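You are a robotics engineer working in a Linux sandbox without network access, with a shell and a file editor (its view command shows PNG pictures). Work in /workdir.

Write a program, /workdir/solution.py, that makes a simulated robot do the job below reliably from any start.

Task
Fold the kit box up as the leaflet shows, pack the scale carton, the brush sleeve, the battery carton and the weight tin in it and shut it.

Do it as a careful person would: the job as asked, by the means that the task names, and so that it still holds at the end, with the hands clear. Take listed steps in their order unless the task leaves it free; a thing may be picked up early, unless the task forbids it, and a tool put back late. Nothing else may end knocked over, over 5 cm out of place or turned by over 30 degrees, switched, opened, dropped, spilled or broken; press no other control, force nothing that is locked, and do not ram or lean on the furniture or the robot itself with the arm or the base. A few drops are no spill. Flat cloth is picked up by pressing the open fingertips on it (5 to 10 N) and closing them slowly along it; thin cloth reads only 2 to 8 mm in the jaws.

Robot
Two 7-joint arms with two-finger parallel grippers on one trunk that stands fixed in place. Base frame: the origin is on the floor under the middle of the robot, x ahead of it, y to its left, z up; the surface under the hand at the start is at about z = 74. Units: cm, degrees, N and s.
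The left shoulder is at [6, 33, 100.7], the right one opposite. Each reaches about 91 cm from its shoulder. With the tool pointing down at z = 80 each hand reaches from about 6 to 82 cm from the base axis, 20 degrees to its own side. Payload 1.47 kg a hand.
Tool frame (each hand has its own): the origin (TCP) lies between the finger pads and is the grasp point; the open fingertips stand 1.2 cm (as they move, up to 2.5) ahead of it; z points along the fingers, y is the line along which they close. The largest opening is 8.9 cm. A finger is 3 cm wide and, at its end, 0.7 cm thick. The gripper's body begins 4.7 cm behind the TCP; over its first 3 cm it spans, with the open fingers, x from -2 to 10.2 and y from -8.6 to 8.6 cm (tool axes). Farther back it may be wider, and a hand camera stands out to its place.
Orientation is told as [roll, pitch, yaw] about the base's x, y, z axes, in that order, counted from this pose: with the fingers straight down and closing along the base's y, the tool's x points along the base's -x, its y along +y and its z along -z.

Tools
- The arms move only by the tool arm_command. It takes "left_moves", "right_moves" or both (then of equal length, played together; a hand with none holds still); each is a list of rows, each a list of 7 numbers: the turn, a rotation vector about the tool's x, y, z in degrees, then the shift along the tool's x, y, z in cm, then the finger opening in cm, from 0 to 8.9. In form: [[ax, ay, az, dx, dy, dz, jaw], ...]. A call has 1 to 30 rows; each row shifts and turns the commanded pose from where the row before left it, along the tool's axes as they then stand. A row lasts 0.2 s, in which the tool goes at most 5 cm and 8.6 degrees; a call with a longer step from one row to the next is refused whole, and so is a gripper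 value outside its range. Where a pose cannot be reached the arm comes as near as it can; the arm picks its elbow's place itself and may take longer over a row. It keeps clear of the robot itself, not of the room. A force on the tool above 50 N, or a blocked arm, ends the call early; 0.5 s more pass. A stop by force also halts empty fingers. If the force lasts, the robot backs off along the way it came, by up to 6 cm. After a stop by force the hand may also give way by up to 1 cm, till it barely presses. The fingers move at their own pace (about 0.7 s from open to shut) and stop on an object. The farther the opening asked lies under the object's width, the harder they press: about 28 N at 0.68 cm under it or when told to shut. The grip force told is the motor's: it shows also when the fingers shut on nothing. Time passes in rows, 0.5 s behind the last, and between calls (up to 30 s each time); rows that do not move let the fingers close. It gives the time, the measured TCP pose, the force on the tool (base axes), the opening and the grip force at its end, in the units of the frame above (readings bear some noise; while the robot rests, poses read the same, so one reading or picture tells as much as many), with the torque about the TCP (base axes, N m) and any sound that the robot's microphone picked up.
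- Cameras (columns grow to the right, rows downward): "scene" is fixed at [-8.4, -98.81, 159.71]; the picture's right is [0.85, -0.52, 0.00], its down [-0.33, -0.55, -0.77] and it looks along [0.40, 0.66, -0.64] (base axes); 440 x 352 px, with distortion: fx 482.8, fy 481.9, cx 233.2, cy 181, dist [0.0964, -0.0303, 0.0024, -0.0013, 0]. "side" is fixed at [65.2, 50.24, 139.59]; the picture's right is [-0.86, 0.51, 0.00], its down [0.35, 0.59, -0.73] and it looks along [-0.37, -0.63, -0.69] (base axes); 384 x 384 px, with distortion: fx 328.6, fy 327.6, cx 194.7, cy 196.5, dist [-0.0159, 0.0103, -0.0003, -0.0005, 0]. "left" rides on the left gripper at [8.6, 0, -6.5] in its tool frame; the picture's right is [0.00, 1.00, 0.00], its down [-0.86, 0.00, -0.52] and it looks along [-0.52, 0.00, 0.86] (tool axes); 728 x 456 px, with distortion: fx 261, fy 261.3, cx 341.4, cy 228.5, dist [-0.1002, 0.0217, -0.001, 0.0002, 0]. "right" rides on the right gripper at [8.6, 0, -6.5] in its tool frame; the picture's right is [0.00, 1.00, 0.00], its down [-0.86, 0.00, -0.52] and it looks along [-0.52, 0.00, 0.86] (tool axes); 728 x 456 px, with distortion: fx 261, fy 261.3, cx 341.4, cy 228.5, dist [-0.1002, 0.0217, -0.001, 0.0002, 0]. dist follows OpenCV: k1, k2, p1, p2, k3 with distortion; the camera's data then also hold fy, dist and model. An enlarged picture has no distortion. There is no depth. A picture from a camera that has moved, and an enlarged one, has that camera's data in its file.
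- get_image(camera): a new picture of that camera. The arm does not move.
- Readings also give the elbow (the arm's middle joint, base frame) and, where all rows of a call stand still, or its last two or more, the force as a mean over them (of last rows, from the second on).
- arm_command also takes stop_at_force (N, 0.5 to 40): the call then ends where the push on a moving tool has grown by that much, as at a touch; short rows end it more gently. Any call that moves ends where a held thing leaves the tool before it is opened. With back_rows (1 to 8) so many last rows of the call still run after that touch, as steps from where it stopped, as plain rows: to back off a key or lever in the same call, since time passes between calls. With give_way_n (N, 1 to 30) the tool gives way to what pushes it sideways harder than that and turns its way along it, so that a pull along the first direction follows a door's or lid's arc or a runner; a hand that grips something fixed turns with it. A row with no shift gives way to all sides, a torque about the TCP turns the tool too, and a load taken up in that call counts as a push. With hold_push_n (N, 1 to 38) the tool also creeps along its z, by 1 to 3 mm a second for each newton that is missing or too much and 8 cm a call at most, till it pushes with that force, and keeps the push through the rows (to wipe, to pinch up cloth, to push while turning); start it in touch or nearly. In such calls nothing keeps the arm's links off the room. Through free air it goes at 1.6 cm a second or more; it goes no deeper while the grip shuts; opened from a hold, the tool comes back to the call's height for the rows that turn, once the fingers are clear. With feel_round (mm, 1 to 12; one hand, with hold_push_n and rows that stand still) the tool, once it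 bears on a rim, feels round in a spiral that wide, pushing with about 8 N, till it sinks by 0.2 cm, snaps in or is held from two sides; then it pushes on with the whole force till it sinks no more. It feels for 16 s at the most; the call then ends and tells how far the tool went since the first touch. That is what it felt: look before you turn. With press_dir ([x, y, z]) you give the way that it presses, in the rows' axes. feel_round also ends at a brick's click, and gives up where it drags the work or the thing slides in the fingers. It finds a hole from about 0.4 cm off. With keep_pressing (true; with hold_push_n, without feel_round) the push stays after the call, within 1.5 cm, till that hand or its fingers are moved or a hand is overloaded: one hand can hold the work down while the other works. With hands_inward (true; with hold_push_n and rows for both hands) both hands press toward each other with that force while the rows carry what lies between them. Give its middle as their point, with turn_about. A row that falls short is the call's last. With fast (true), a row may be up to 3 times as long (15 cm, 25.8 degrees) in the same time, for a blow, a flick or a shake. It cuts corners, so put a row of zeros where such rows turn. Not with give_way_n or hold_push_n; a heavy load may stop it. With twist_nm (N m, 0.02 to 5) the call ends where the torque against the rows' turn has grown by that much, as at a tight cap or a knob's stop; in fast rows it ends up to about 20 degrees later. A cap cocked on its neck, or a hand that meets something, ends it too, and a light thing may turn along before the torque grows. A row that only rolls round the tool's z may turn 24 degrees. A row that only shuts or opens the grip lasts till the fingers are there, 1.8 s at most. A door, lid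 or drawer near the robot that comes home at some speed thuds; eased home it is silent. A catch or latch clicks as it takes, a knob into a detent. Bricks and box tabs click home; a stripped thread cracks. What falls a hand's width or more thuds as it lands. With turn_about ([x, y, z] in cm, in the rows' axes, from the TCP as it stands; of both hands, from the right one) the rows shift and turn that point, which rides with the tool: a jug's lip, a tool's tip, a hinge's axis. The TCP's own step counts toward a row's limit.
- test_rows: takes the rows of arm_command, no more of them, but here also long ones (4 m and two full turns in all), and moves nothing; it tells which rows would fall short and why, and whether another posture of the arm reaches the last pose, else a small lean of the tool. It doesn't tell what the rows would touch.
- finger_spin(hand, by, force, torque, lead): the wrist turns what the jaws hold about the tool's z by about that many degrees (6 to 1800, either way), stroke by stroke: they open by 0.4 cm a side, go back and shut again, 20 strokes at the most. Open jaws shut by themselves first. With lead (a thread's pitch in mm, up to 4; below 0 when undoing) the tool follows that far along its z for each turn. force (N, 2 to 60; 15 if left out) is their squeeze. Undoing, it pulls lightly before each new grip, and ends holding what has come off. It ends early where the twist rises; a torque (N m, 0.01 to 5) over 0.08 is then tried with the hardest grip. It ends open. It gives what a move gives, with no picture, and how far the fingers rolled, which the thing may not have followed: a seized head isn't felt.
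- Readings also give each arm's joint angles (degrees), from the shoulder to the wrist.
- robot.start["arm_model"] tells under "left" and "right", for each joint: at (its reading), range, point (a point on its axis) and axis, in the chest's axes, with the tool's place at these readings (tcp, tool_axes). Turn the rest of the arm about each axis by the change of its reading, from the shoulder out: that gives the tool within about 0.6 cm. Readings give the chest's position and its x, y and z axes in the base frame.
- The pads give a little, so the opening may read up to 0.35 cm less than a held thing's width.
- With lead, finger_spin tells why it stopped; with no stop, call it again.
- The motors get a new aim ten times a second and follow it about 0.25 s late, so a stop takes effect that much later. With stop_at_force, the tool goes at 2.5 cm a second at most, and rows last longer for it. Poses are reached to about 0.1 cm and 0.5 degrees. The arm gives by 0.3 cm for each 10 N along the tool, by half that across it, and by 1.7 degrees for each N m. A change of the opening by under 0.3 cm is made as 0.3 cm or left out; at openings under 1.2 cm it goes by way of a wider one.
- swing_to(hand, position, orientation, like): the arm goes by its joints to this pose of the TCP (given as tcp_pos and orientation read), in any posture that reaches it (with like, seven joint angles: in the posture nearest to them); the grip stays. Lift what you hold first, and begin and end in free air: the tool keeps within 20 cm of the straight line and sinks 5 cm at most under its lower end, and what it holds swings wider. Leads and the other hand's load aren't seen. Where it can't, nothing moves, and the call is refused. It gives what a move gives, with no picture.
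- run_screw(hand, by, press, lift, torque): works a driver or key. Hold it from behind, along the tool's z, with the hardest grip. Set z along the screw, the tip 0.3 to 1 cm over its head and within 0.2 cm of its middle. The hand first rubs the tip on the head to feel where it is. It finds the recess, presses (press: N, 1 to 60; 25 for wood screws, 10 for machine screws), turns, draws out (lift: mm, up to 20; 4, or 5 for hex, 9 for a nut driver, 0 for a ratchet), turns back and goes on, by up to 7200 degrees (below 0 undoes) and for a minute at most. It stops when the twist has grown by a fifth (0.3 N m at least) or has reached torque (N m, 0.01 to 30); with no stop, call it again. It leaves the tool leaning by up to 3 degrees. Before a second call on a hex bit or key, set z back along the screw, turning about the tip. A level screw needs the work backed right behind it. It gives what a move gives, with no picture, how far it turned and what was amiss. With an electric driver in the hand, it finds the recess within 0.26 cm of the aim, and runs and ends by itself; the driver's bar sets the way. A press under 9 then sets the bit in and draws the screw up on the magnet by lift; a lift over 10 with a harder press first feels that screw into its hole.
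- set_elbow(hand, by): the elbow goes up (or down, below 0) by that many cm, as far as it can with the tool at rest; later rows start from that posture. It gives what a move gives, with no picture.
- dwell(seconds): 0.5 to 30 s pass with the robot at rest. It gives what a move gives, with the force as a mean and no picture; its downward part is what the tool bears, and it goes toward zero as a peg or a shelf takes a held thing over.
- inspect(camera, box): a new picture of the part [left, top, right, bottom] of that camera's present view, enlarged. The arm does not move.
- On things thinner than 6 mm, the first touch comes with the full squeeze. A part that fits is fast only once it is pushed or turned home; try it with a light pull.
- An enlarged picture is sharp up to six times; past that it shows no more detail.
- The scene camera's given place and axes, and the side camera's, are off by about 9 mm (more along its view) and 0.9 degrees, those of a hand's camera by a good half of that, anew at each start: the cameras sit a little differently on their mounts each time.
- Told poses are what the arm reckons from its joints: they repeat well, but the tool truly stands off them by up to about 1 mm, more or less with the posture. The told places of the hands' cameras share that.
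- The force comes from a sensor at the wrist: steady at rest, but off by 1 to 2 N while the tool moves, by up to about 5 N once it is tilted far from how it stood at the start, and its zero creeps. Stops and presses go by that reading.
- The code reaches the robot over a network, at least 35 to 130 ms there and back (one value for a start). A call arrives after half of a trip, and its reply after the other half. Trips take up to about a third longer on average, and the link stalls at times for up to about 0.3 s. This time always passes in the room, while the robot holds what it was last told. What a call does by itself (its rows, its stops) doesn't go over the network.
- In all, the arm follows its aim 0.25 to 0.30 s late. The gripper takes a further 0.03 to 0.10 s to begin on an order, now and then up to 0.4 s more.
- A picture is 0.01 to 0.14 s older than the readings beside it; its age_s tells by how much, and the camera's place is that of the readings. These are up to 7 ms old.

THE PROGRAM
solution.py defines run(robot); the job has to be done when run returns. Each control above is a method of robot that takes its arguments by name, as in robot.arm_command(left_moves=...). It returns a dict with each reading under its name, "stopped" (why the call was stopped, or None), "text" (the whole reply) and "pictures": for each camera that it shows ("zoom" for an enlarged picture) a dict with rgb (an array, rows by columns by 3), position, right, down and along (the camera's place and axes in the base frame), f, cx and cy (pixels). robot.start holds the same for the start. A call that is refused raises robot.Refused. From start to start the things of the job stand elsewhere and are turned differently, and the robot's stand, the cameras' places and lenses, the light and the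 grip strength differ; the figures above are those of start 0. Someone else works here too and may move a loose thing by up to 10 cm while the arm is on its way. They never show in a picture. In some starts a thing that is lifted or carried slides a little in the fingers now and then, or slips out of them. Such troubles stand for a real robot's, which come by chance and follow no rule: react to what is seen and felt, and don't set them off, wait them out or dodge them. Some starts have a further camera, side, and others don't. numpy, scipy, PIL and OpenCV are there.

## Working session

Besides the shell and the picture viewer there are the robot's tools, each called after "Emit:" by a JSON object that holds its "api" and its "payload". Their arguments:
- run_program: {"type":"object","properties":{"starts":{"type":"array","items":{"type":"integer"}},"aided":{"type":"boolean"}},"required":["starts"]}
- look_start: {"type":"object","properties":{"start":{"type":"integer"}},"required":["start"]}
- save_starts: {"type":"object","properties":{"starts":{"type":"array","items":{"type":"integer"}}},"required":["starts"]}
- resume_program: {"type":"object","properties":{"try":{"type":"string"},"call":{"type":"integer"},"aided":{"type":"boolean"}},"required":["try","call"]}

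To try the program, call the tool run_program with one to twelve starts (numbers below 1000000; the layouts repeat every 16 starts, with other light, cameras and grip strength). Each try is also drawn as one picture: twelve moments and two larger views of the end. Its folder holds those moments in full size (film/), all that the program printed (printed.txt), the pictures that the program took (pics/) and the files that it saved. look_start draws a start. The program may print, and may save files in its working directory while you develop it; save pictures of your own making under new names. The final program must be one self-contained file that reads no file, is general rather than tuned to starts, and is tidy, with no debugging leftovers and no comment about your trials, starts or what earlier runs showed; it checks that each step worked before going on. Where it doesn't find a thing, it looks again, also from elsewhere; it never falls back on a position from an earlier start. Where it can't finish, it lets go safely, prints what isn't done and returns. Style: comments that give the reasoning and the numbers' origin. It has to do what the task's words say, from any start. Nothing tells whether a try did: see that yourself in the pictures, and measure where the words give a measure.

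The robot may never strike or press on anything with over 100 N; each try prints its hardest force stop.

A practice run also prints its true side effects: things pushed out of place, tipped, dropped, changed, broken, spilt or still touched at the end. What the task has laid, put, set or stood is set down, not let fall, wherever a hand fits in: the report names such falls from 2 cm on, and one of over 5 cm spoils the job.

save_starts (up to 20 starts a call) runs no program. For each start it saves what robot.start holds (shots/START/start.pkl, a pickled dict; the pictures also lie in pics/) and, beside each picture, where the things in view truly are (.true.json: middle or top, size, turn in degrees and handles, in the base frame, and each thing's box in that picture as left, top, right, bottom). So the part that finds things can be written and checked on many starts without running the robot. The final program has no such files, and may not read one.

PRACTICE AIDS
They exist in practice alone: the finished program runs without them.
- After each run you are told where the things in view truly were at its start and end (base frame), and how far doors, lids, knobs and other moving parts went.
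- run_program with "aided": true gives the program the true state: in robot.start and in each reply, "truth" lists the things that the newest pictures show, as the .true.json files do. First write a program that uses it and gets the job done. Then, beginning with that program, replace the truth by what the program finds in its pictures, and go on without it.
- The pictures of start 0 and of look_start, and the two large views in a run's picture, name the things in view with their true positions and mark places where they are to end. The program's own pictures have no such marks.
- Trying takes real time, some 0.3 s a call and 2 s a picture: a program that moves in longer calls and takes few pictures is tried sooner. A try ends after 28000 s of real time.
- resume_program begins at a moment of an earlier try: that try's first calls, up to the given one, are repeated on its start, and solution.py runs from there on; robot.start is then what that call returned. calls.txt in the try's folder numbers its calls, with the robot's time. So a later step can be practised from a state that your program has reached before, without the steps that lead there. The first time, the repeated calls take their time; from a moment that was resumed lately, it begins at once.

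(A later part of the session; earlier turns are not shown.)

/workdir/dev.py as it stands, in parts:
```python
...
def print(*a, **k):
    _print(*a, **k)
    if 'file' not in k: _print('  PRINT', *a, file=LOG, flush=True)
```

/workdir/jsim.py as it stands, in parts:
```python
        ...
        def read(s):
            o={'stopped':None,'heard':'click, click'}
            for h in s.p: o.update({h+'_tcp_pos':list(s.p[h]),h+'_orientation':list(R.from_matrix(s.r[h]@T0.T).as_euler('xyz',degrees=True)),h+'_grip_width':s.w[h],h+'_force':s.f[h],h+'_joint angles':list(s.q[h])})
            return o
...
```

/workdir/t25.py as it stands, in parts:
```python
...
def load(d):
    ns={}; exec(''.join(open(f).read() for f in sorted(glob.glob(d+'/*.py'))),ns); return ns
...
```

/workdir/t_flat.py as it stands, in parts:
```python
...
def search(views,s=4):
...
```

View /workdir/v/leaf_a.png

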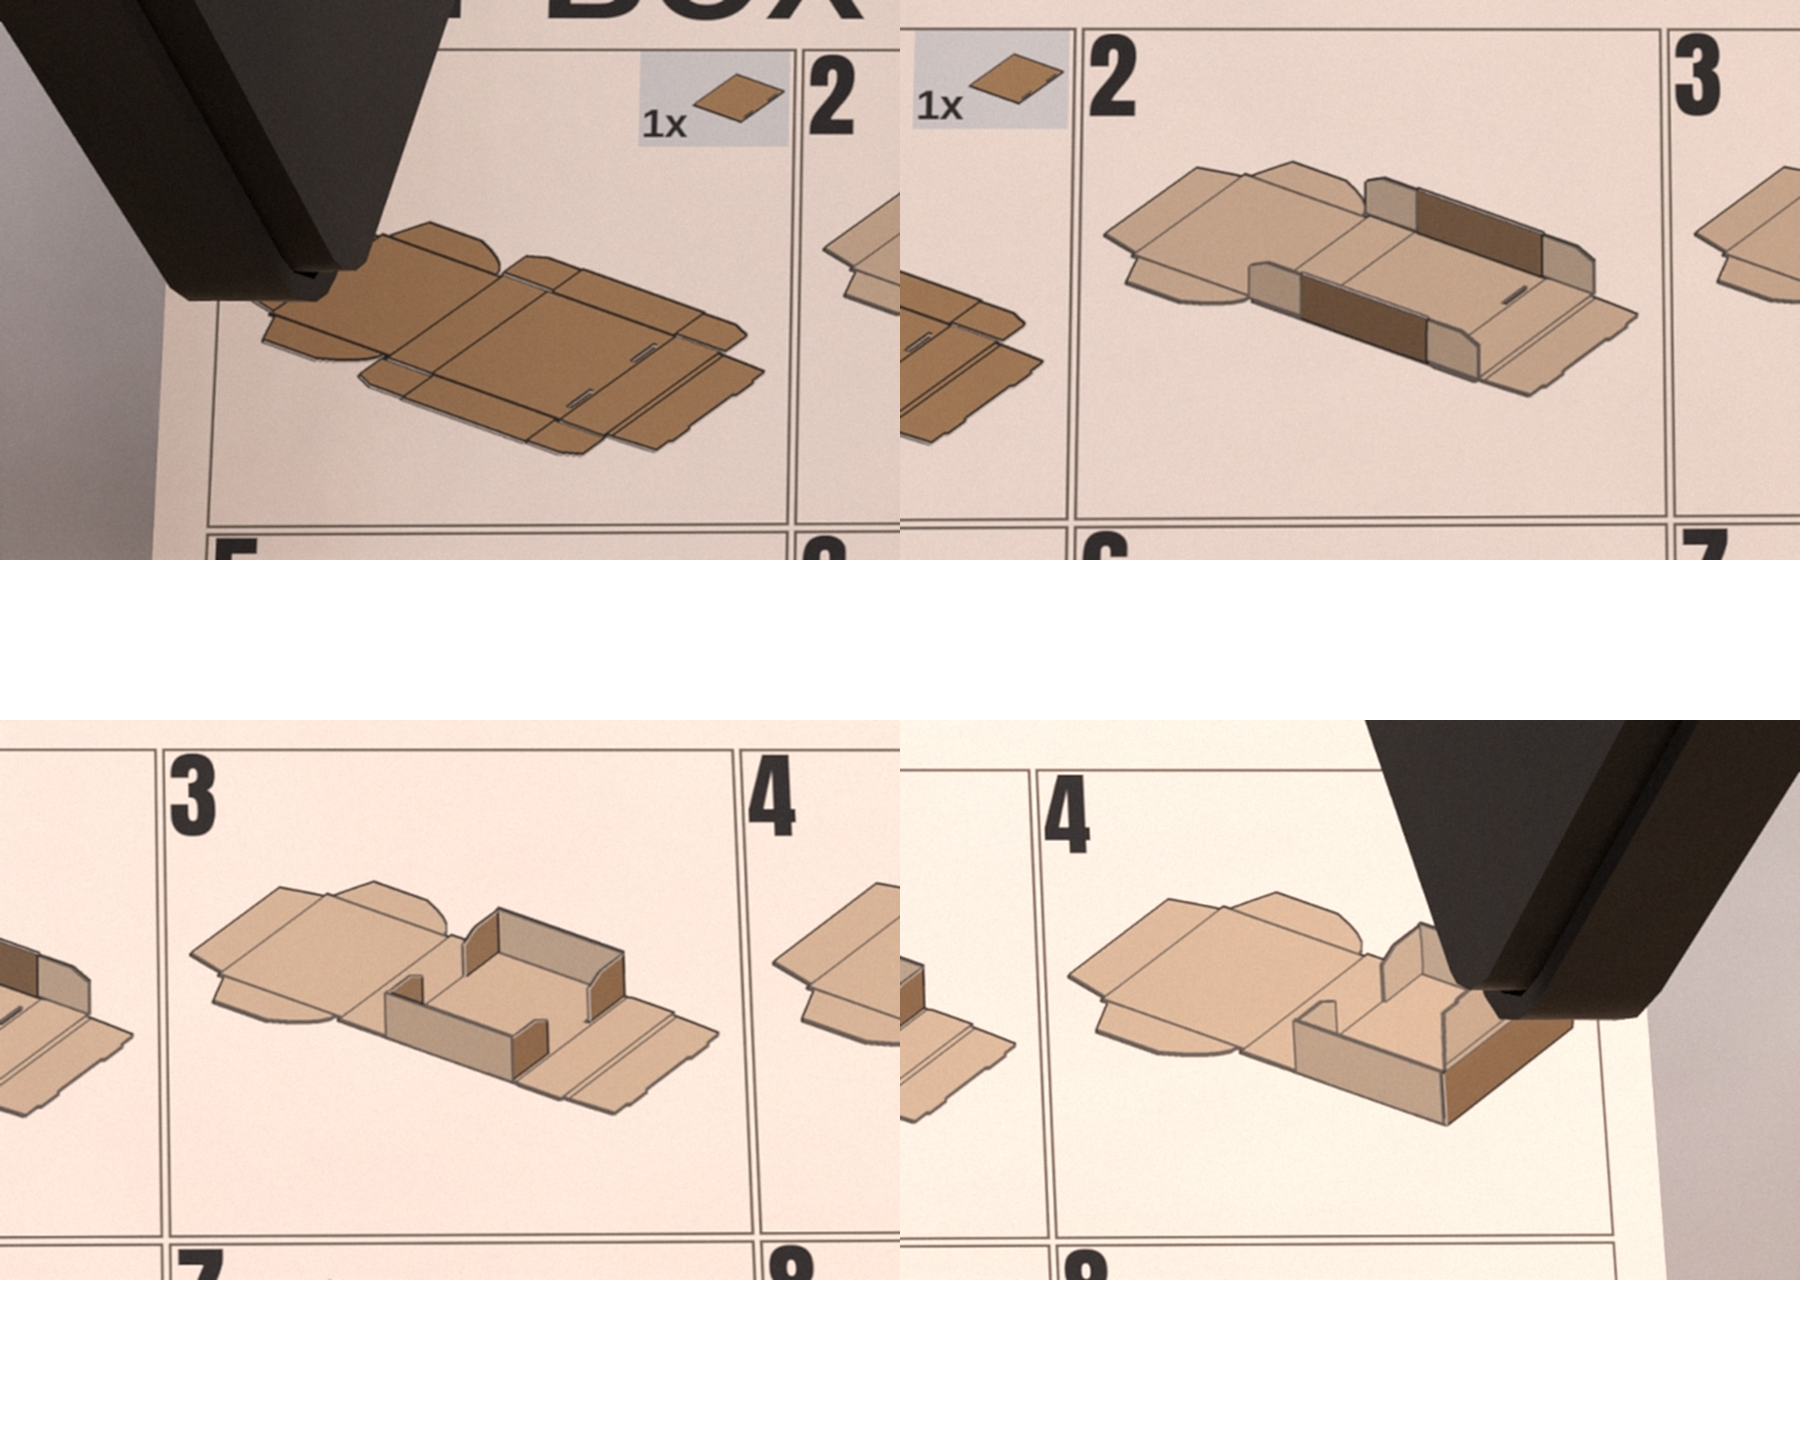

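```bash
cd /workdir && ls runs | tail -12; ls runs/085_start246 | head -20; cat runs/085_start246/printed.txt | head -40; python3 - <<'E'
import json,glob
f=sorted(glob.glob('shots/0/pics/*.true.json'))
print(f)
t=json.load(open(f[0]))
for x in (t if isinstance(t,list) else t.get('things',t)):
    print(json.dumps(x)[:400])
E
```

```text
083_start216
083_start217
083_start220
083_start221
083_start227
083_start231
084_start216
085_start229
085_start232
085_start238
085_start240
085_start246
calls.txt
film
film.png
log.txt
p0007.pkl
p0010.pkl
p0013.pkl
p0016.pkl
p0021.pkl
p0024.pkl
p0027.pkl
p0030.pkl
p0033.pkl
p0038.pkl
p0047.pkl
p0052.pkl
p0061.pkl
p0066.pkl
p0075.pkl
p0080.pkl
The box is folded, packed and shut.
['shots/0/pics/000_left.true.json', 'shots/0/pics/000_right.true.json', 'shots/0/pics/000_scene.true.json', 'shots/0/pics/000_side.true.json']
{"name": "kit box", "centre": [37.5, -12.6, 74.1], "size": [19.3, 15.3, 0.3], "yaw": -176.0, "tilt": 0, "foot_top_z": [74.0, 74.3], "box": [28, 34, 190, 189]}
{"name": "scale carton", "centre": [52.7, 16.9, 75.9], "size": [10.0, 5.6, 2.1], "yaw": -87.0, "tilt": 0, "foot_top_z": [74.9, 77.0], "box": [280, 198, 346, 236]}
{"name": "kit box inside", "top": [37.5, -12.8, 74.3], "size": [16.6, 11.6], "yaw": -176.0}
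{"name": "brush sleeve", "centre": [44.7, 16.5, 75.7], "size": [9.6, 2.2, 1.7], "yaw": -87.0, "tilt": 0, "foot_top_z": [74.9, 76.6], "box": [275, 158, 342, 179]}
{"name": "battery carton", "centre": [38.6, 17.2, 75.7], "size": [4.8, 2.4, 1.7], "yaw": -87.0, "tilt": 0, "foot_top_z": [74.9, 76.6], "box": [292, 115, 331, 136]}
{"name": "weight tin", "centre": [32.2, 14.9, 75.8], "size": [4.2, 4.2, 1.9], "yaw": -87.0, "tilt": 0, "foot_top_z": [74.9, 76.8], "box": [272, 54, 309, 92]}
{"name": "kit box left side", "centre": [49.8, -11.7, 74.1], "moves": "turns", "axis": [0.07, -1.0, 0.0], "pivot": [47.1, -11.9, 74.1], "now": 0.0, "shut_open": [90.0, 0.0], "box": [104, 179, 194, 214]}
{"name": "goods board", "centre": [42.7, 16.4, 74.4], "size": [17.0, 29.0, 0.9], "yaw": -87.0, "tilt": 0, "foot_top_z": [74.0, 74.9], "box": [224, 33, 368, 239]}
{"name": "kit box left back ear", "centre": [50.5, -22.0, 74.1], "handles": [[49.6, -24.3, 74.1]], "moves": "turns", "axis": [-1.0, -0.07, 0.0], "pivot": [50.3, -19.0, 74.1], "now": 0.0, "shut_open": [90.0, 0.0], "box": [77, 188, 118, 215]}
{"name": "kit box back wall", "centre": [38.2, -22.9, 74.1], "moves": "turns", "axis": [-1.0, -0.07, 0.0], "pivot": [38.0, -20.2, 74.1], "now": -0.0, "shut_open": [90.0, 0.0], "box": [-10, 50, 109, 190]}
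{"name": "kit box left front ear", "centre": [49.0, -1.5, 74.1], "handles": [[47.8, 0.7, 74.1]], "moves": "turns", "axis": [1.0, 0.07, 0.0], "pivot": [49.3, -4.4, 74.1], "now": -0.0, "shut_open": [90.0, 0.0], "box": [182, 177, 224, 208]}
{"name": "kit box front wall", "centre": [36.7, -2.3, 74.1], "moves": "turns", "axis": [1.0, 0.07, 0.0], "pivot": [36.9, -5.0, 74.1], "now": -0.0, "shut_open": [90.0, 0.0], "box": [126, 28, 221, 181]}
{"name": "kit box wall top", "centre": [36.5, 0.7, 74.1], "moves": "turns", "axis": [1.0, 0.07, 0.0], "pivot": [36.6, 0.3, 74.1], "now": -0.0, "shut_open": [90.0, 0.0], "box": [165, 31, 222, 176]}
{"name": "leaflet", "centre": [71.8, -10.2, 87.3], "size": [42.0, 19.3, 26.5], "yaw": -88.0, "tilt": 0, "foot_top_z": [74.0, 100.5], "box": [-21, 252, 300, 458]}
{"name": "kit box right side", "centre": [25.2, -13.5, 74.1], "moves": "turns", "axis": [-0.07, 1.0, 0.0], "pivot": [27.8, -13.3, 74.1], "now": 0.0, "shut_open": [90.0, 0.0], "box": [-10, -19, 135, 51]}
{"name": "kit box left lid wing", "centre": [50.1, -32.2, 74.1], "handles": [[51.9, -33.4, 74.1]], "moves": "turns", "axis": [0.07, -1.0, 0.0], "pivot": [48.1, -32.0, 74.1], "now": 0.0, "shut_open": [90.0, 0.0], "box": [11, 187, 76, 214]}
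```

```bash
cd /workdir; cat src/*.py > solution.py && python3 -m py_compile solution.py && awk 'length>110{print FILENAME": "FNR}' solution.py; python3 -m pyflakes solution.py 2>&1 | head; python3 - <<'E'
import ast,re,collections
src=open('/workdir/solution.py').read()
t=ast.parse(src)
names=[n.name for n in ast.walk(t) if isinstance(n,(ast.FunctionDef,ast.ClassDef))]
for n in t.body:
    if isinstance(n,ast.Assign):
        for x in ast.walk(n.targets[0]):
            if isinstance(x,ast.Name): names.append(x.id)
    if isinstance(n,(ast.Import,ast.ImportFrom)):
        names+= [a.asname or a.name for a in n.names]
print('unused:',[n for n in names if len(re.findall(r'\b'+re.escape(n)+r'\b',src))<2])
print([l for l in src.splitlines() if re.search(r'open\(|pickle|truth|start \d|run \d|trial',l)])
print(len(src.splitlines()))
E
grep -n -B3 -A3 '^# ------' solution.py | head -90
```

```text
python3.13: No module named pyflakes
unused: []
[]
1560
27-    """A step did not work and cannot be put right."""
28-
29-
30:# ---------------------------------------------------------------------------------- geometry
31-
32-def vec(*a):
33-    return np.array(a, float)
--
100-    return point - foremost(tip_points(0) @ axes.T, -normal), axes, 0.0
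101-
102-
103:# -------------------------------------------------------------------------------------- arms
104-
105-class Link:
106-    """The robot, its latest readings and its two hands."""
--
306-        # These joint angles lie far from the joints' ends and let the hand roll equally both ways.
307-        self.swing(vec(40, 33 * self.side, 104), tool(U), [0, -25, 0, 128, 0, 77, 0])
308-
309:# ----------------------------------------------------------------------------- the box's model
310-
311-def mirrored(*half):
312-    return [*half, *[(-u, v) for u, v in reversed(half)]]
--
380-        return turn @ own, shift + turn @ (HINGE[name] - own @ HINGE[name])
381-
382-
383:# ---------------------------------------------------------------------------------- pictures
384-
385-def hand_spheres(jaw):
386-    """A gripper as balls (x, y, z, radius) in tool axes: fingers, knuckles, body, then camera."""
--
454-        return across, strength - gaussian_filter1d(strength, 14, axis=1)
455-
456-
457:# ------------------------------------------------------------------------------ seeing the box
458-
459-def pieces(start, end):
460-    """A line cut into pieces of about 2 cm: their middles and their runs."""
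--
625-    return best[1]
626-
627-
628:# ---------------------------------------------------------------------- seeing the other things
629-
630-# Length, width and height.
631-SIZES = {'scale carton': (10.0, 5.6, 2.1), 'brush sleeve': (9.6, 2.2, 1.7),
--
865-        raise Failed(f'the {name} is not to be seen')
866-
867-
868:# ------------------------------------------------------------------------------------ the job
869-
870-NEAREST = 42    # with the box any nearer, the right elbow is fully bent at the panels on the near side
871-
```

```bash
cd /workdir && echo >> src/b_robot.py && cat src/*.py > solution.py && python3 -m py_compile solution.py && sed -n 305,312p solution.py && cp solution.py final_086.py && md5sum solution.py
```

```text
            pass    # a joint at its end: the swing frees it
        # These joint angles lie far from the joints' ends and let the hand roll equally both ways.
        self.swing(vec(40, 33 * self.side, 104), tool(U), [0, -25, 0, 128, 0, 77, 0])


# ----------------------------------------------------------------------------- the box's model

def mirrored(*half):
52444c98b38ce666be4188a0bbf4104d  solution.py
```

Emit:
{"api": "run_program", "payload": {"starts": [305,306,307,308,311,313]}}

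```text
start 305: the program ran to its end; ended at 1271 s after 652 calls; force stops 0; side effects: none; picture: runs/086_start305/film.png
truly, at the start (base frame, cm): kit box middle [48.1, -22.7, 74.1], turned 176.0 degrees; scale carton middle [57.7, 12.7, 75.9], turned -89.0 degrees; kit box inside top [48.1, -22.8, 74.3], turned 176.0 degrees; brush sleeve middle [49.7, 12.6, 75.7], turned -89.0 degrees; battery carton middle [43.7, 13.6, 75.7], turned -89.0 degrees; weight tin middle [37.2, 11.5, 75.8], turned -89.0 degrees; goods board middle [47.7, 12.6, 74.4], turned -89.0 degrees; kit box right side middle [35.8, -21.9, 74.1], turned to 0.0 degrees (shut 90.0, open 0.0); kit box right front ear middle [36.5, -11.7, 74.1], turned to -0.0 degrees (shut 90.0, open 0.0); kit box front wall middle [48.8, -12.4, 74.1], turned to -0.0 degrees (shut 90.0, open 0.0); kit box wall top middle [48.9, -9.4, 74.1], turned to -0.0 degrees (shut 90.0, open 0.0); kit box inner wall middle [49.1, -6.5, 74.1], turned to 0.0 degrees (shut 90.0, open 0.0); kit box right back ear middle [35.2, -32.1, 74.1], turned to 0.0 degrees (shut 90.0, open 0.0); kit box back wall middle [47.5, -33.0, 74.1], turned to -0.0 degrees (shut 90.0, open 0.0); kit box left side middle [60.4, -23.4, 74.1], turned to 0.0 degrees (shut 90.0, open 0.0); kit box left front ear middle [61.0, -13.2, 74.1], turned to -0.0 degrees (shut 90.0, open 0.0)
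truly, at the end (base frame, cm): kit box middle [43.9, -7.4, 74.1], turned 179.0 degrees; scale carton middle [40.1, -7.6, 75.3], turned -90.0 degrees; kit box inside top [43.9, -7.6, 74.3], turned 179.0 degrees; brush sleeve middle [45.9, -7.6, 75.1], turned -90.0 degrees; battery carton middle [49.6, -10.8, 75.1], turned 179.0 degrees; weight tin middle [49.7, -5.7, 75.2], turned 180.0 degrees; kit box right back ear middle [37.1, -14.7, 76.8], turned to 89.5 degrees (shut 90.0, open 0.0); kit box back wall middle [43.8, -15.2, 76.8], turned to 87.6 degrees (shut 90.0, open 0.0); kit box lid middle [43.9, -8.1, 79.4], turned to 92.5 degrees (shut 90.0, open 0.0); kit box left back ear middle [50.5, -14.9, 76.8], turned to 89.5 degrees (shut 90.0, open 0.0); kit box right lid wing middle [34.7, -7.7, 77.4], turned to 90.7 degrees (shut 90.0, open 0.0); kit box right side middle [34.2, -7.3, 76.8], turned to 89.5 degrees (shut 90.0, open 0.0); goods board middle [47.7, 12.6, 74.4], turned -89.0 degrees; kit box left lid wing middle [53.1, -7.9, 77.4], turned to 89.3 degrees (shut 90.0, open 0.0); kit box left side middle [53.6, -7.6, 76.8], turned to 89.5 degrees (shut 90.0, open 0.0); kit box wall top middle [44.0, -0.1, 79.4], turned to 91.3 degrees (shut 90.0, open 0.0)
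truly, parts that move: kit box right side turns from 90 (shut) to 0 (open) degrees: 0 at the start, 0 to 145.3 on the way, 89.5 at the end; kit box right front ear turns from 90 (shut) to 0 (open) degrees: -0 at the start, -25.4 to 138.8 on the way, 89.6 at the end; kit box front wall turns from 90 (shut) to 0 (open) degrees: -0 at the start, -0 to 90.6 on the way, 89.5 at the end; kit box wall top turns from 90 (shut) to 0 (open) degrees: -0 at the start, -0 to 92.9 on the way, 91.3 at the end; kit box inner wall turns from 90 (shut) to 0 (open) degrees: 0 at the start, -3.1 to 122 on the way, 87.9 at the end; kit box right back ear turns from 90 (shut) to 0 (open) degrees: 0 at the start, -25.4 to 146 on the way, 89.5 at the end; kit box back wall turns from 90 (shut) to 0 (open) degrees: -0 at the start, -0.6 to 90 on the way, 87.6 at the end; kit box left side turns from 90 (shut) to 0 (open) degrees: 0 at the start, 0 to 141 on the way, 89.5 at the end
Trying again: the battery carton is not in the hand
The box is folded, packed and shut.

start 306: the program ran to its end; ended at 1284 s after 670 calls; force stops 0; side effects: none; picture: runs/086_start306/film.png
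truly, at the start (base frame, cm): kit box middle [47.2, -19.6, 74.1], turned -177.0 degrees; scale carton middle [63.4, 15.7, 75.9], turned -93.0 degrees; kit box inside top [47.3, -19.8, 74.3], turned -177.0 degrees; brush sleeve middle [55.4, 16.1, 75.7], turned -93.0 degrees; battery carton middle [49.5, 17.3, 75.7], turned -93.0 degrees; weight tin middle [42.9, 15.7, 75.8], turned -93.0 degrees; leaflet middle [77.3, -17.7, 87.3], turned -92.0 degrees; kit box left side middle [59.5, -18.9, 74.1], turned to 0.0 degrees (shut 90.0, open 0.0); kit box left back ear middle [60.1, -29.2, 74.1], turned to 0.0 degrees (shut 90.0, open 0.0); goods board middle [53.4, 16.1, 74.4], turned -93.0 degrees; kit box left front ear middle [59.0, -8.7, 74.1], turned to -0.0 degrees (shut 90.0, open 0.0); kit box back wall middle [47.8, -29.9, 74.1], turned to -0.0 degrees (shut 90.0, open 0.0); kit box left lid wing middle [59.6, -39.4, 74.1], turned to 0.0 degrees (shut 90.0, open 0.0); kit box front wall middle [46.7, -9.3, 74.1], turned to -0.0 degrees (shut 90.0, open 0.0); kit box inner wall middle [46.3, -3.4, 74.1], turned to -0.0 degrees (shut 90.0, open 0.0); kit box lid middle [48.4, -39.7, 74.1], turned to 0.0 degrees (shut 90.0, open 0.0)
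truly, at the end (base frame, cm): kit box middle [47.1, -3.9, 74.1], turned -179.0 degrees; scale carton middle [43.3, -4.2, 75.3], turned -89.0 degrees; kit box inside top [47.1, -4.1, 74.3], turned -179.0 degrees; brush sleeve middle [49.2, -4.1, 75.1], turned -89.0 degrees; battery carton middle [53.0, -7.1, 75.1], turned -179.0 degrees; weight tin middle [52.9, -1.9, 75.2], turned 178.0 degrees; kit box right back ear middle [40.5, -11.4, 76.8], turned to 89.5 degrees (shut 90.0, open 0.0); kit box back wall middle [47.2, -11.7, 76.8], turned to 87.6 degrees (shut 90.0, open 0.0); goods board middle [53.4, 16.1, 74.4], turned -93.0 degrees; kit box lid middle [47.1, -4.6, 79.4], turned to 92.8 degrees (shut 90.0, open 0.0); kit box right lid wing middle [37.9, -4.5, 77.4], turned to 91.7 degrees (shut 90.0, open 0.0); kit box left back ear middle [54.0, -11.1, 76.8], turned to 89.5 degrees (shut 90.0, open 0.0); kit box wall top middle [46.9, 3.4, 79.4], turned to 91.2 degrees (shut 90.0, open 0.0); kit box right side middle [37.4, -4.1, 76.8], turned to 89.5 degrees (shut 90.0, open 0.0); kit box right front ear middle [40.2, 3.3, 76.8], turned to 89.6 degrees (shut 90.0, open 0.0); kit box front wall middle [46.9, 3.8, 76.8], turned to 89.5 degrees (shut 90.0, open 0.0)
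truly, parts that move: kit box left side turns from 90 (shut) to 0 (open) degrees: 0 at the start, 0 to 140.7 on the way, 89.5 at the end; kit box left back ear turns from 90 (shut) to 0 (open) degrees: 0 at the start, -12.6 to 146.7 on the way, 89.5 at the end; kit box left front ear turns from 90 (shut) to 0 (open) degrees: -0 at the start, -12.7 to 142 on the way, 89.6 at the end; kit box back wall turns from 90 (shut) to 0 (open) degrees: -0 at the start, -0.5 to 89.7 on the way, 87.6 at the end; kit box left lid wing turns from 90 (shut) to 0 (open) degrees: 0 at the start, 0 to 151.6 on the way, 90.5 at the end; kit box front wall turns from 90 (shut) to 0 (open) degrees: -0 at the start, -0 to 90.6 on the way, 89.5 at the end; kit box inner wall turns from 90 (shut) to 0 (open) degrees: -0 at the start, -3.5 to 120.8 on the way, 88 at the end; kit box lid turns from 90 (shut) to 0 (open) degrees: 0 at the start, -0.4 to 92.8 on the way, 92.8 at the end
Trying again: the scale carton is not in the hand
The box is folded, packed and shut.

start 307: the program ran to its end; ended at 1264 s after 675 calls; force stops 0; side effects: none; picture: runs/086_start307/film.png
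truly, at the start (base frame, cm): kit box middle [45.6, -14.4, 74.1], turned 151.0 degrees; scale carton middle [43.8, 17.3, 75.9], turned 85.0 degrees; kit box inside top [45.5, -14.5, 74.3], turned 151.0 degrees; brush sleeve middle [51.8, 16.6, 75.7], turned 85.0 degrees; battery carton middle [57.7, 15.0, 75.7], turned 85.0 degrees; weight tin middle [64.3, 16.4, 75.8], turned 85.0 degrees; goods board middle [53.8, 16.4, 74.4], turned 85.0 degrees; kit box front wall middle [50.7, -5.4, 74.1], turned to -0.0 degrees (shut 90.0, open 0.0); kit box right side middle [34.9, -8.4, 74.1], turned to -0.0 degrees (shut 90.0, open 0.0); kit box wall top middle [52.1, -2.8, 74.1], turned to -0.0 degrees (shut 90.0, open 0.0); kit box back wall middle [40.6, -23.4, 74.1], turned to -0.0 degrees (shut 90.0, open 0.0); kit box right front ear middle [39.9, 0.6, 74.1], turned to -0.0 degrees (shut 90.0, open 0.0); kit box left side middle [56.4, -20.4, 74.1], turned to -0.0 degrees (shut 90.0, open 0.0); kit box inner wall middle [53.6, -0.2, 74.1], turned to -0.0 degrees (shut 90.0, open 0.0); kit box right back ear middle [29.9, -17.3, 74.1], turned to 0.0 degrees (shut 90.0, open 0.0); kit box left front ear middle [61.4, -11.5, 74.1], turned to -0.0 degrees (shut 90.0, open 0.0)
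truly, at the end (base frame, cm): kit box middle [50.6, -4.0, 74.1], turned 177.0 degrees; scale carton middle [46.8, -4.0, 75.3], turned 88.0 degrees; kit box inside top [50.6, -4.2, 74.3], turned 177.0 degrees; brush sleeve middle [52.4, -4.3, 75.1], turned 87.0 degrees; battery carton middle [56.2, -7.5, 75.1], turned -4.0 degrees; weight tin middle [56.4, -2.6, 75.2], turned -12.0 degrees; kit box right back ear middle [43.5, -11.0, 76.8], turned to 89.5 degrees (shut 90.0, open 0.0); kit box back wall middle [50.2, -11.8, 76.8], turned to 87.6 degrees (shut 90.0, open 0.0); goods board middle [53.8, 16.4, 74.4], turned 85.0 degrees; kit box right lid wing middle [41.5, -3.9, 77.4], turned to 91.7 degrees (shut 90.0, open 0.0); kit box lid middle [50.6, -4.8, 79.4], turned to 92.6 degrees (shut 90.0, open 0.0); kit box right side middle [41.0, -3.5, 76.8], turned to 89.5 degrees (shut 90.0, open 0.0); kit box left back ear middle [57.0, -11.7, 76.8], turned to 89.5 degrees (shut 90.0, open 0.0); kit box right front ear middle [44.3, 3.7, 76.8], turned to 89.6 degrees (shut 90.0, open 0.0); kit box wall top middle [51.0, 3.3, 79.4], turned to 91.1 degrees (shut 90.0, open 0.0); kit box front wall middle [51.1, 3.6, 76.8], turned to 89.5 degrees (shut 90.0, open 0.0)
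truly, parts that move: kit box front wall turns from 90 (shut) to 0 (open) degrees: -0 at the start, -0 to 90.5 on the way, 89.5 at the end; kit box right side turns from 90 (shut) to 0 (open) degrees: -0 at the start, -0 to 145.3 on the way, 89.5 at the end; kit box wall top turns from 90 (shut) to 0 (open) degrees: -0 at the start, -0 to 92.7 on the way, 91.1 at the end; kit box back wall turns from 90 (shut) to 0 (open) degrees: -0 at the start, -0.1 to 89.9 on the way, 87.6 at the end; kit box right front ear turns from 90 (shut) to 0 (open) degrees: -0 at the start, -25.3 to 140.3 on the way, 89.6 at the end; kit box left side turns from 90 (shut) to 0 (open) degrees: -0 at the start, -0 to 141.1 on the way, 89.5 at the end; kit box inner wall turns from 90 (shut) to 0 (open) degrees: -0 at the start, -2.8 to 122.9 on the way, 88.1 at the end; kit box right back ear turns from 90 (shut) to 0 (open) degrees: 0 at the start, -25.3 to 144 on the way, 89.5 at the end
Trying again: the brush sleeve has moved
Trying again: the weight tin is not in the hand
The box is folded, packed and shut.

start 308: the program ran to its end; ended at 1249 s after 620 calls; force stops 0; side effects: none; picture: runs/086_start308/film.png
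truly, at the start (base frame, cm): kit box middle [46.3, -10.5, 74.1], turned 176.0 degrees; scale carton middle [60.2, 17.2, 75.9], turned -97.0 degrees; kit box inside top [46.3, -10.6, 74.3], turned 176.0 degrees; brush sleeve middle [52.2, 18.2, 75.7], turned -97.0 degrees; battery carton middle [46.4, 19.9, 75.7], turned -97.0 degrees; weight tin middle [39.7, 18.7, 75.8], turned -97.0 degrees; goods board middle [50.2, 18.4, 74.4], turned -97.0 degrees; kit box back wall middle [45.6, -20.8, 74.1], turned to -0.0 degrees (shut 90.0, open 0.0); kit box right side middle [34.0, -9.6, 74.1], turned to 0.0 degrees (shut 90.0, open 0.0); kit box front wall middle [47.0, -0.2, 74.1], turned to -0.0 degrees (shut 90.0, open 0.0); kit box right back ear middle [33.4, -19.9, 74.1], turned to 0.0 degrees (shut 90.0, open 0.0); kit box left side middle [58.6, -11.3, 74.1], turned to 0.0 degrees (shut 90.0, open 0.0); kit box wall top middle [47.2, 2.8, 74.1], turned to -0.0 degrees (shut 90.0, open 0.0); kit box right front ear middle [34.7, 0.6, 74.1], turned to -0.0 degrees (shut 90.0, open 0.0); kit box left back ear middle [57.9, -21.5, 74.1], turned to 0.0 degrees (shut 90.0, open 0.0); kit box inner wall middle [47.4, 5.7, 74.1], turned to -0.0 degrees (shut 90.0, open 0.0)
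truly, at the end (base frame, cm): kit box middle [45.5, -2.0, 74.1], turned 179.0 degrees; scale carton middle [41.8, -2.0, 75.3], turned -90.0 degrees; kit box inside top [45.5, -2.2, 74.3], turned 179.0 degrees; brush sleeve middle [47.6, -2.3, 75.1], turned -90.0 degrees; battery carton middle [51.5, -5.3, 75.1], turned 179.0 degrees; weight tin middle [51.4, -0.2, 75.2], turned 173.0 degrees; kit box right back ear middle [38.7, -9.3, 76.8], turned to 89.5 degrees (shut 90.0, open 0.0); goods board middle [50.2, 18.4, 74.4], turned -97.0 degrees; kit box back wall middle [45.4, -9.8, 76.8], turned to 87.6 degrees (shut 90.0, open 0.0); kit box wall top middle [45.6, 5.3, 79.4], turned to 91.3 degrees (shut 90.0, open 0.0); kit box right front ear middle [38.9, 5.4, 76.8], turned to 89.6 degrees (shut 90.0, open 0.0); kit box left back ear middle [52.2, -9.4, 76.8], turned to 89.5 degrees (shut 90.0, open 0.0); kit box front wall middle [45.6, 5.7, 76.8], turned to 89.5 degrees (shut 90.0, open 0.0); kit box lid middle [45.5, -2.7, 79.5], turned to 91.7 degrees (shut 90.0, open 0.0); kit box lid flap middle [45.6, 4.5, 77.4], turned to 87.9 degrees (shut 90.0, open 0.0); kit box inner wall middle [45.6, 5.0, 76.8], turned to 87.9 degrees (shut 90.0, open 0.0)
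truly, parts that move: kit box back wall turns from 90 (shut) to 0 (open) degrees: -0 at the start, -0.9 to 89.6 on the way, 87.6 at the end; kit box right side turns from 90 (shut) to 0 (open) degrees: 0 at the start, 0 to 146.1 on the way, 89.5 at the end; kit box front wall turns from 90 (shut) to 0 (open) degrees: -0 at the start, -0 to 90.5 on the way, 89.5 at the end; kit box right back ear turns from 90 (shut) to 0 (open) degrees: 0 at the start, -27.5 to 145.7 on the way, 89.5 at the end; kit box left side turns from 90 (shut) to 0 (open) degrees: 0 at the start, 0 to 141.2 on the way, 89.5 at the end; kit box wall top turns from 90 (shut) to 0 (open) degrees: -0 at the start, -0 to 93 on the way, 91.3 at the end; kit box right front ear turns from 90 (shut) to 0 (open) degrees: -0 at the start, -27.6 to 138.4 on the way, 89.6 at the end; kit box left back ear turns from 90 (shut) to 0 (open) degrees: 0 at the start, -13.6 to 144.9 on the way, 89.5 at the end
The box is folded, packed and shut.

start 311: the program ran to its end; ended at 1208 s after 615 calls; force stops 0; side effects: none; picture: runs/086_start311/film.png
truly, at the start (base frame, cm): kit box middle [46.5, -15.6, 74.1], turned -179.0 degrees; scale carton middle [54.6, 13.2, 75.9], turned -90.0 degrees; kit box inside top [46.5, -15.7, 74.3], turned -179.0 degrees; brush sleeve middle [46.6, 13.2, 75.7], turned -90.0 degrees; battery carton middle [40.6, 14.1, 75.7], turned -90.0 degrees; weight tin middle [34.1, 12.1, 75.8], turned -90.0 degrees; goods board middle [44.6, 13.2, 74.4], turned -90.0 degrees; kit box front wall middle [46.4, -5.2, 74.1], turned to -0.0 degrees (shut 90.0, open 0.0); kit box wall top middle [46.3, -2.2, 74.1], turned to -0.0 degrees (shut 90.0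, open 0.0); kit box right side middle [34.2, -15.7, 74.1], turned to 0.0 degrees (shut 90.0, open 0.0); kit box inner wall middle [46.3, 0.7, 74.1], turned to -0.0 degrees (shut 90.0, open 0.0); kit box right front ear middle [34.1, -5.5, 74.1], turned to -0.0 degrees (shut 90.0, open 0.0); kit box left side middle [58.9, -15.4, 74.1], turned to 0.0 degrees (shut 90.0, open 0.0); kit box back wall middle [46.7, -25.9, 74.1], turned to -0.0 degrees (shut 90.0, open 0.0); kit box left front ear middle [58.7, -5.1, 74.1], turned to -0.0 degrees (shut 90.0, open 0.0); kit box right back ear middle [34.4, -26.0, 74.1], turned to 0.0 degrees (shut 90.0, open 0.0)
truly, at the end (base frame, cm): kit box middle [45.7, -7.1, 74.1], turned -179.0 degrees; scale carton middle [41.8, -7.5, 75.3], turned -89.0 degrees; kit box inside top [45.8, -7.2, 74.3], turned -179.0 degrees; brush sleeve middle [47.5, -7.3, 75.1], turned -89.0 degrees; battery carton middle [51.7, -10.1, 75.1], turned -179.0 degrees; weight tin middle [51.5, -5.2, 75.2], turned -175.0 degrees; kit box right back ear middle [39.1, -14.5, 76.8], turned to 89.6 degrees (shut 90.0, open 0.0); kit box back wall middle [45.8, -14.7, 76.8], turned to 89.9 degrees (shut 90.0, open 0.0); kit box lid middle [45.8, -7.6, 79.2], turned to 92.0 degrees (shut 90.0, open 0.0); goods board middle [44.6, 13.2, 74.4], turned -90.0 degrees; kit box left back ear middle [52.6, -14.3, 76.8], turned to 89.6 degrees (shut 90.0, open 0.0); kit box right lid wing middle [36.6, -7.4, 77.2], turned to 90.8 degrees (shut 90.0, open 0.0); kit box right side middle [36.1, -7.2, 76.8], turned to 89.5 degrees (shut 90.0, open 0.0); kit box wall top middle [45.7, 0.3, 79.4], turned to 90.8 degrees (shut 90.0, open 0.0); kit box left lid wing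 middle [55.0, -7.2, 77.2], turned to 89.8 degrees (shut 90.0, open 0.0); kit box left side middle [55.4, -7.0, 76.8], turned to 89.5 degrees (shut 90.0, open 0.0)
truly, parts that move: kit box front wall turns from 90 (shut) to 0 (open) degrees: -0 at the start, -0 to 90.5 on the way, 89.5 at the end; kit box wall top turns from 90 (shut) to 0 (open) degrees: -0 at the start, -0 to 92.4 on the way, 90.8 at the end; kit box right side turns from 90 (shut) to 0 (open) degrees: 0 at the start, 0 to 144.5 on the way, 89.5 at the end; kit box inner wall turns from 90 (shut) to 0 (open) degrees: -0 at the start, -2.9 to 122.1 on the way, 88.4 at the end; kit box right front ear turns from 90 (shut) to 0 (open) degrees: -0 at the start, -23.3 to 140.4 on the way, 89.6 at the end; kit box left side turns from 90 (shut) to 0 (open) degrees: 0 at the start, 0 to 140.5 on the way, 89.5 at the end; kit box back wall turns from 90 (shut) to 0 (open) degrees: -0 at the start, -0.7 to 90 on the way, 89.9 at the end; kit box left front ear turns from 90 (shut) to 0 (open) degrees: -0 at the start, -12.2 to 138.4 on the way, 89.6 at the end
The box is folded, packed and shut.

start 313: the program ran to its end; ended at 1278 s after 639 calls; force stops 0; side effects: none; picture: runs/086_start313/film.png
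truly, at the start (base frame, cm): kit box middle [49.1, -16.9, 74.1], turned 148.0 degrees; scale carton middle [59.3, 17.5, 75.9], turned -81.0 degrees; kit box inside top [49.0, -17.0, 74.3], turned 148.0 degrees; brush sleeve middle [51.4, 16.2, 75.7], turned -81.0 degrees; battery carton middle [45.3, 16.2, 75.7], turned -81.0 degrees; weight tin middle [39.2, 13.2, 75.8], turned -81.0 degrees; goods board middle [49.4, 15.9, 74.4], turned -81.0 degrees; kit box right side middle [38.7, -10.4, 74.1], turned to 0.0 degrees (shut 90.0, open 0.0); kit box back wall middle [43.7, -25.6, 74.1], turned to -0.0 degrees (shut 90.0, open 0.0); kit box right back ear middle [33.3, -19.1, 74.1], turned to 0.0 degrees (shut 90.0, open 0.0); kit box front wall middle [54.6, -8.1, 74.1], turned to -0.0 degrees (shut 90.0, open 0.0); kit box right front ear middle [44.1, -1.7, 74.1], turned to -0.0 degrees (shut 90.0, open 0.0); kit box wall top middle [56.1, -5.5, 74.1], turned to -0.0 degrees (shut 90.0, open 0.0); kit box left side middle [59.6, -23.3, 74.1], turned to -0.0 degrees (shut 90.0, open 0.0); kit box lid middle [38.6, -34.0, 74.1], turned to -0.0 degrees (shut 90.0, open 0.0); kit box inner wall middle [57.7, -3.0, 74.1], turned to -0.0 degrees (shut 90.0, open 0.0)
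truly, at the end (base frame, cm): kit box middle [48.7, -5.7, 74.1], turned 178.0 degrees; scale carton middle [44.8, -5.9, 75.3], turned -93.0 degrees; kit box inside top [48.7, -5.9, 74.3], turned 178.0 degrees; brush sleeve middle [50.7, -6.4, 75.1], turned -92.0 degrees; battery carton middle [54.5, -9.2, 75.1], turned 178.0 degrees; weight tin middle [54.6, -4.1, 75.2], turned -173.0 degrees; kit box right back ear middle [41.7, -12.8, 76.8], turned to 89.5 degrees (shut 90.0, open 0.0); kit box back wall middle [48.4, -13.5, 76.8], turned to 87.6 degrees (shut 90.0, open 0.0); goods board middle [49.4, 15.9, 74.4], turned -81.0 degrees; kit box lid middle [48.7, -6.5, 79.5], turned to 92.1 degrees (shut 90.0, open 0.0); kit box right lid wing middle [39.5, -5.7, 77.5], turned to 91.0 degrees (shut 90.0, open 0.0); kit box left back ear middle [55.1, -13.4, 76.8], turned to 89.5 degrees (shut 90.0, open 0.0); kit box right side middle [39.0, -5.3, 76.8], turned to 89.5 degrees (shut 90.0, open 0.0); kit box wall top middle [49.0, 1.6, 79.4], turned to 91.7 degrees (shut 90.0, open 0.0); kit box right front ear middle [42.3, 1.9, 76.8], turned to 89.6 degrees (shut 90.0, open 0.0); kit box front wall middle [49.0, 1.9, 76.8], turned to 89.5 degrees (shut 90.0, open 0.0)
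truly, parts that move: kit box right side turns from 90 (shut) to 0 (open) degrees: 0 at the start, 0 to 144.4 on the way, 89.5 at the end; kit box back wall turns from 90 (shut) to 0 (open) degrees: -0 at the start, -0.2 to 89.7 on the way, 87.6 at the end; kit box right back ear turns from 90 (shut) to 0 (open) degrees: 0 at the start, -22.9 to 145.3 on the way, 89.5 at the end; kit box front wall turns from 90 (shut) to 0 (open) degrees: -0 at the start, -0 to 90.5 on the way, 89.5 at the end; kit box right front ear turns from 90 (shut) to 0 (open) degrees: -0 at the start, -22.9 to 141.5 on the way, 89.6 at the end; kit box wall top turns from 90 (shut) to 0 (open) degrees: -0 at the start, -0 to 93.3 on the way, 91.7 at the end; kit box left side turns from 90 (shut) to 0 (open) degrees: -0 at the start, -0 to 141.3 on the way, 89.5 at the end; kit box lid turns from 90 (shut) to 0 (open) degrees: -0 at the start, -0.5 to 92.1 on the way, 92.1 at the end
The box is folded, packed and shut.
```

```bash
cd /workdir; md5sum solution.py final_086.py; ls runs/086_start305 runs/086_start305/pics | head -30; head -5 runs/086_start305/calls.txt | cut -c1-300; sed -n 520,580p runs/086_start305/calls.txt | cut -c1-220
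```

```text
52444c98b38ce666be4188a0bbf4104d  solution.py
52444c98b38ce666be4188a0bbf4104d  final_086.py
runs/086_start305:
calls.txt
film
film.png
pics
printed.txt
solution.py

runs/086_start305/pics:
000_left.json
000_left.png
000_right.json
000_right.png
000_scene.json
000_scene.png
000_side.json
000_side.png
009_right.json
009_right.png
012_right.json
012_right.png
016_right.json
016_right.png
019_right.json
019_right.png
025_left.json
025_left.png
029_left.json
029_left.png
032_left.json
1 1.4 s arm_command
2 5.0 s swing_to
3 6.7 s arm_command
4 10.8 s swing_to
5 13.8 s arm_command
520 1037.3 s arm_command
521 1039.2 s arm_command
522 1040.0 s arm_command
523 1040.0 s get_image
524 1042.3 s arm_command
525 1045.2 s arm_command
526 1047.4 s arm_command
527 1048.5 s arm_command
528 1050.7 s arm_command
529 1052.2 s arm_command
530 1053.1 s arm_command
531 1053.1 s get_image
532 1056.0 s arm_command
533 1057.0 s arm_command
534 1057.0 s get_image
535 1060.3 s arm_command
536 1063.8 s swing_to
537 1066.8 s arm_command
538 1067.7 s arm_command
539 1067.7 s get_image
540 1071.5 s arm_command
541 1072.3 s arm_command
542 1075.9 s arm_command
543 1076.0 s get_image
544 1077.1 s arm_command
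545 1078.5 s arm_command
546 1079.5 s arm_command
547 1080.5 s arm_command
548 1081.5 s arm_command
549 1082.6 s arm_command
550 1084.3 s arm_command
551 1087.4 s arm_command
552 1088.2 s arm_command
553 1089.0 s arm_command
554 1090.2 s arm_command
555 1093.3 s arm_command
556 1094.1 s arm_command
557 1094.2 s get_image
558 1097.3 s arm_command
559 1100.8 s swing_to
560 1103.8 s arm_command
561 1104.6 s arm_command
562 1104.7 s get_image
563 1107.5 s arm_command
564 1108.4 s arm_command
565 1112.0 s arm_command
566 1112.1 s get_image
567 1113.1 s arm_command
568 1114.5 s arm_command
569 1115.8 s arm_command
570 1117.0 s arm_command
571 1118.6 s arm_command
572 1121.6 s arm_command
573 1122.5 s arm_command
574 1122.5 s get_image
575 1124.4 s arm_command
576 1127.3 s arm_command
577 1129.7 s arm_command
578 1130.7 s arm_command
579 1132.2 s arm_command
580 1135.3 s arm_command
```

View /workdir/runs/086_start306/film.png

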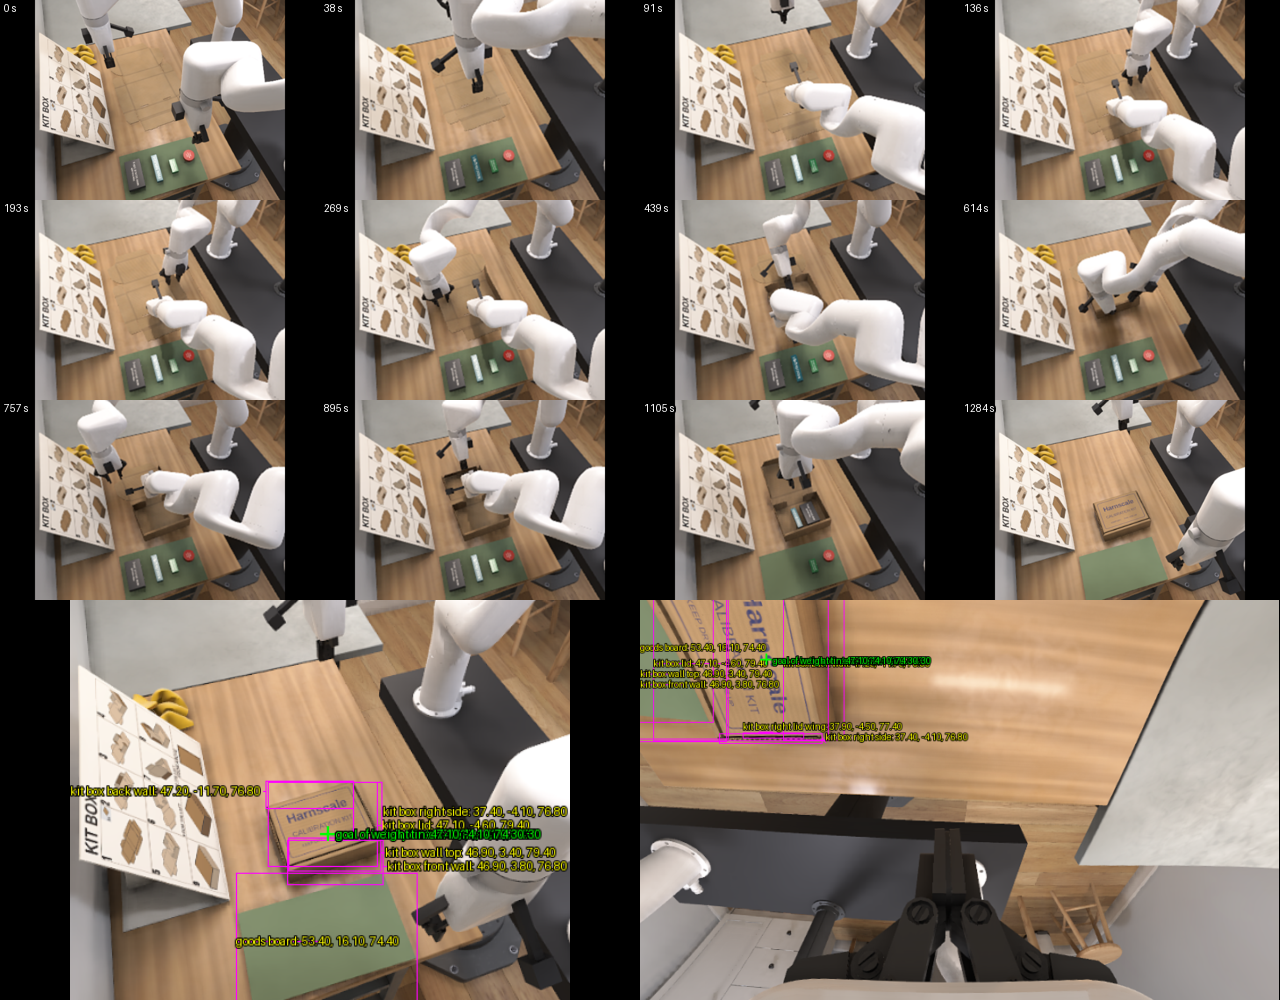

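```bash
cd /workdir && for s in 305 306 307; do echo $s; ls runs/086_start$s/pics | grep left.png | tail -32 | tr '\n' ' '; echo; grep get_image runs/086_start$s/calls.txt | tail -30 | awk '{printf "%s@%s ",$1,$2}'; echo; done; cat mont.py
```

```text
305
259_left.png 272_left.png 285_left.png 303_left.png 343_left.png 356_left.png 492_left.png 531_left.png 536_left.png 540_left.png 548_left.png 557_left.png 560_left.png 565_left.png 569_left.png 577_left.png 585_left.png 589_left.png 594_left.png 598_left.png 612_left.png 617_left.png 621_left.png 630_left.png 638_left.png 641_left.png 646_left.png 650_left.png 658_left.png 667_left.png 670_left.png 704_left.png 
433@880.6 441@890.0 449@907.9 470@957.0 478@967.5 483@978.0 487@986.9 495@996.2 503@1008.3 506@1012.0 511@1023.2 515@1030.8 523@1040.0 531@1053.1 534@1057.0 539@1067.7 543@1076.0 557@1094.2 562@1104.7 566@1112.1 574@1122.5 582@1136.2 585@1139.3 590@1149.7 594@1157.0 602@1167.4 610@1180.8 613@1186.4 621@1202.8 646@1263.4 
306
281_left.png 294_left.png 307_left.png 325_left.png 364_left.png 377_left.png 513_left.png 551_left.png 557_left.png 561_left.png 574_left.png 579_left.png 583_left.png 592_left.png 600_left.png 603_left.png 608_left.png 612_left.png 620_left.png 629_left.png 632_left.png 637_left.png 641_left.png 649_left.png 657_left.png 660_left.png 666_left.png 670_left.png 678_left.png 686_left.png 689_left.png 723_left.png 
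452@901.1 460@912.1 468@928.4 489@978.5 497@989.3 502@1000.0 506@1008.9 519@1022.5 524@1033.2 528@1040.8 536@1050.0 544@1061.9 547@1065.4 552@1077.7 556@1085.5 564@1094.5 572@1106.3 575@1109.7 580@1120.0 584@1127.1 592@1137.3 600@1150.6 603@1154.0 608@1164.5 612@1171.8 620@1182.2 628@1195.5 631@1200.8 639@1217.8 664@1276.5 
307
319_left.png 355_left.png 368_left.png 504_left.png 542_left.png 548_left.png 552_left.png 560_left.png 568_left.png 571_left.png 576_left.png 581_left.png 586_left.png 591_left.png 595_left.png 603_left.png 611_left.png 614_left.png 620_left.png 624_left.png 632_left.png 640_left.png 643_left.png 648_left.png 653_left.png 666_left.png 671_left.png 675_left.png 683_left.png 691_left.png 695_left.png 729_left.png 
480@937.2 488@947.1 493@957.6 497@964.6 505@974.2 513@985.5 516@988.8 521@999.8 525@1007.2 530@1012.8 535@1025.1 539@1032.8 547@1041.7 555@1053.6 558@1057.2 563@1067.9 567@1075.2 575@1084.9 583@1098.0 586@1101.3 591@1111.7 595@1118.8 608@1135.1 613@1145.4 617@1152.4 625@1163.0 633@1175.5 636@1180.9 644@1197.0 669@1255.3 
import sys,glob
from PIL import Image, ImageDraw
def mont(files,out='v/m.png',cols=2,w=728):
    ims=[Image.open(f).convert('RGB') for f in files]
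    ims=[im.resize((w,int(im.size[1]*w/im.size[0])),Image.LANCZOS) for im in ims]
    h=max(i.size[1] for i in ims); rows=(len(ims)+cols-1)//cols
    W=Image.new('RGB',(w*cols,h*rows))
    for k,(im,f) in enumerate(zip(ims,files)):
        ImageDraw.Draw(im).text((3,3),f.split('/')[-1],fill=(255,255,0)); W.paste(im,((k%cols)*w,(k//cols)*h))
    W.save(out)
if __name__=='__main__':
    cols,w=int(sys.argv[1]),int(sys.argv[2]); mont(sys.argv[3:],cols=cols,w=w)
```

```bash
cd /workdir && python3 mont.py 3 520 runs/086_start305/pics/{594,598,617}_left.png runs/086_start306/pics/{557,561,579}_left.png runs/086_start307/pics/{648,653,671}_left.png
```

```text
(no output)
```

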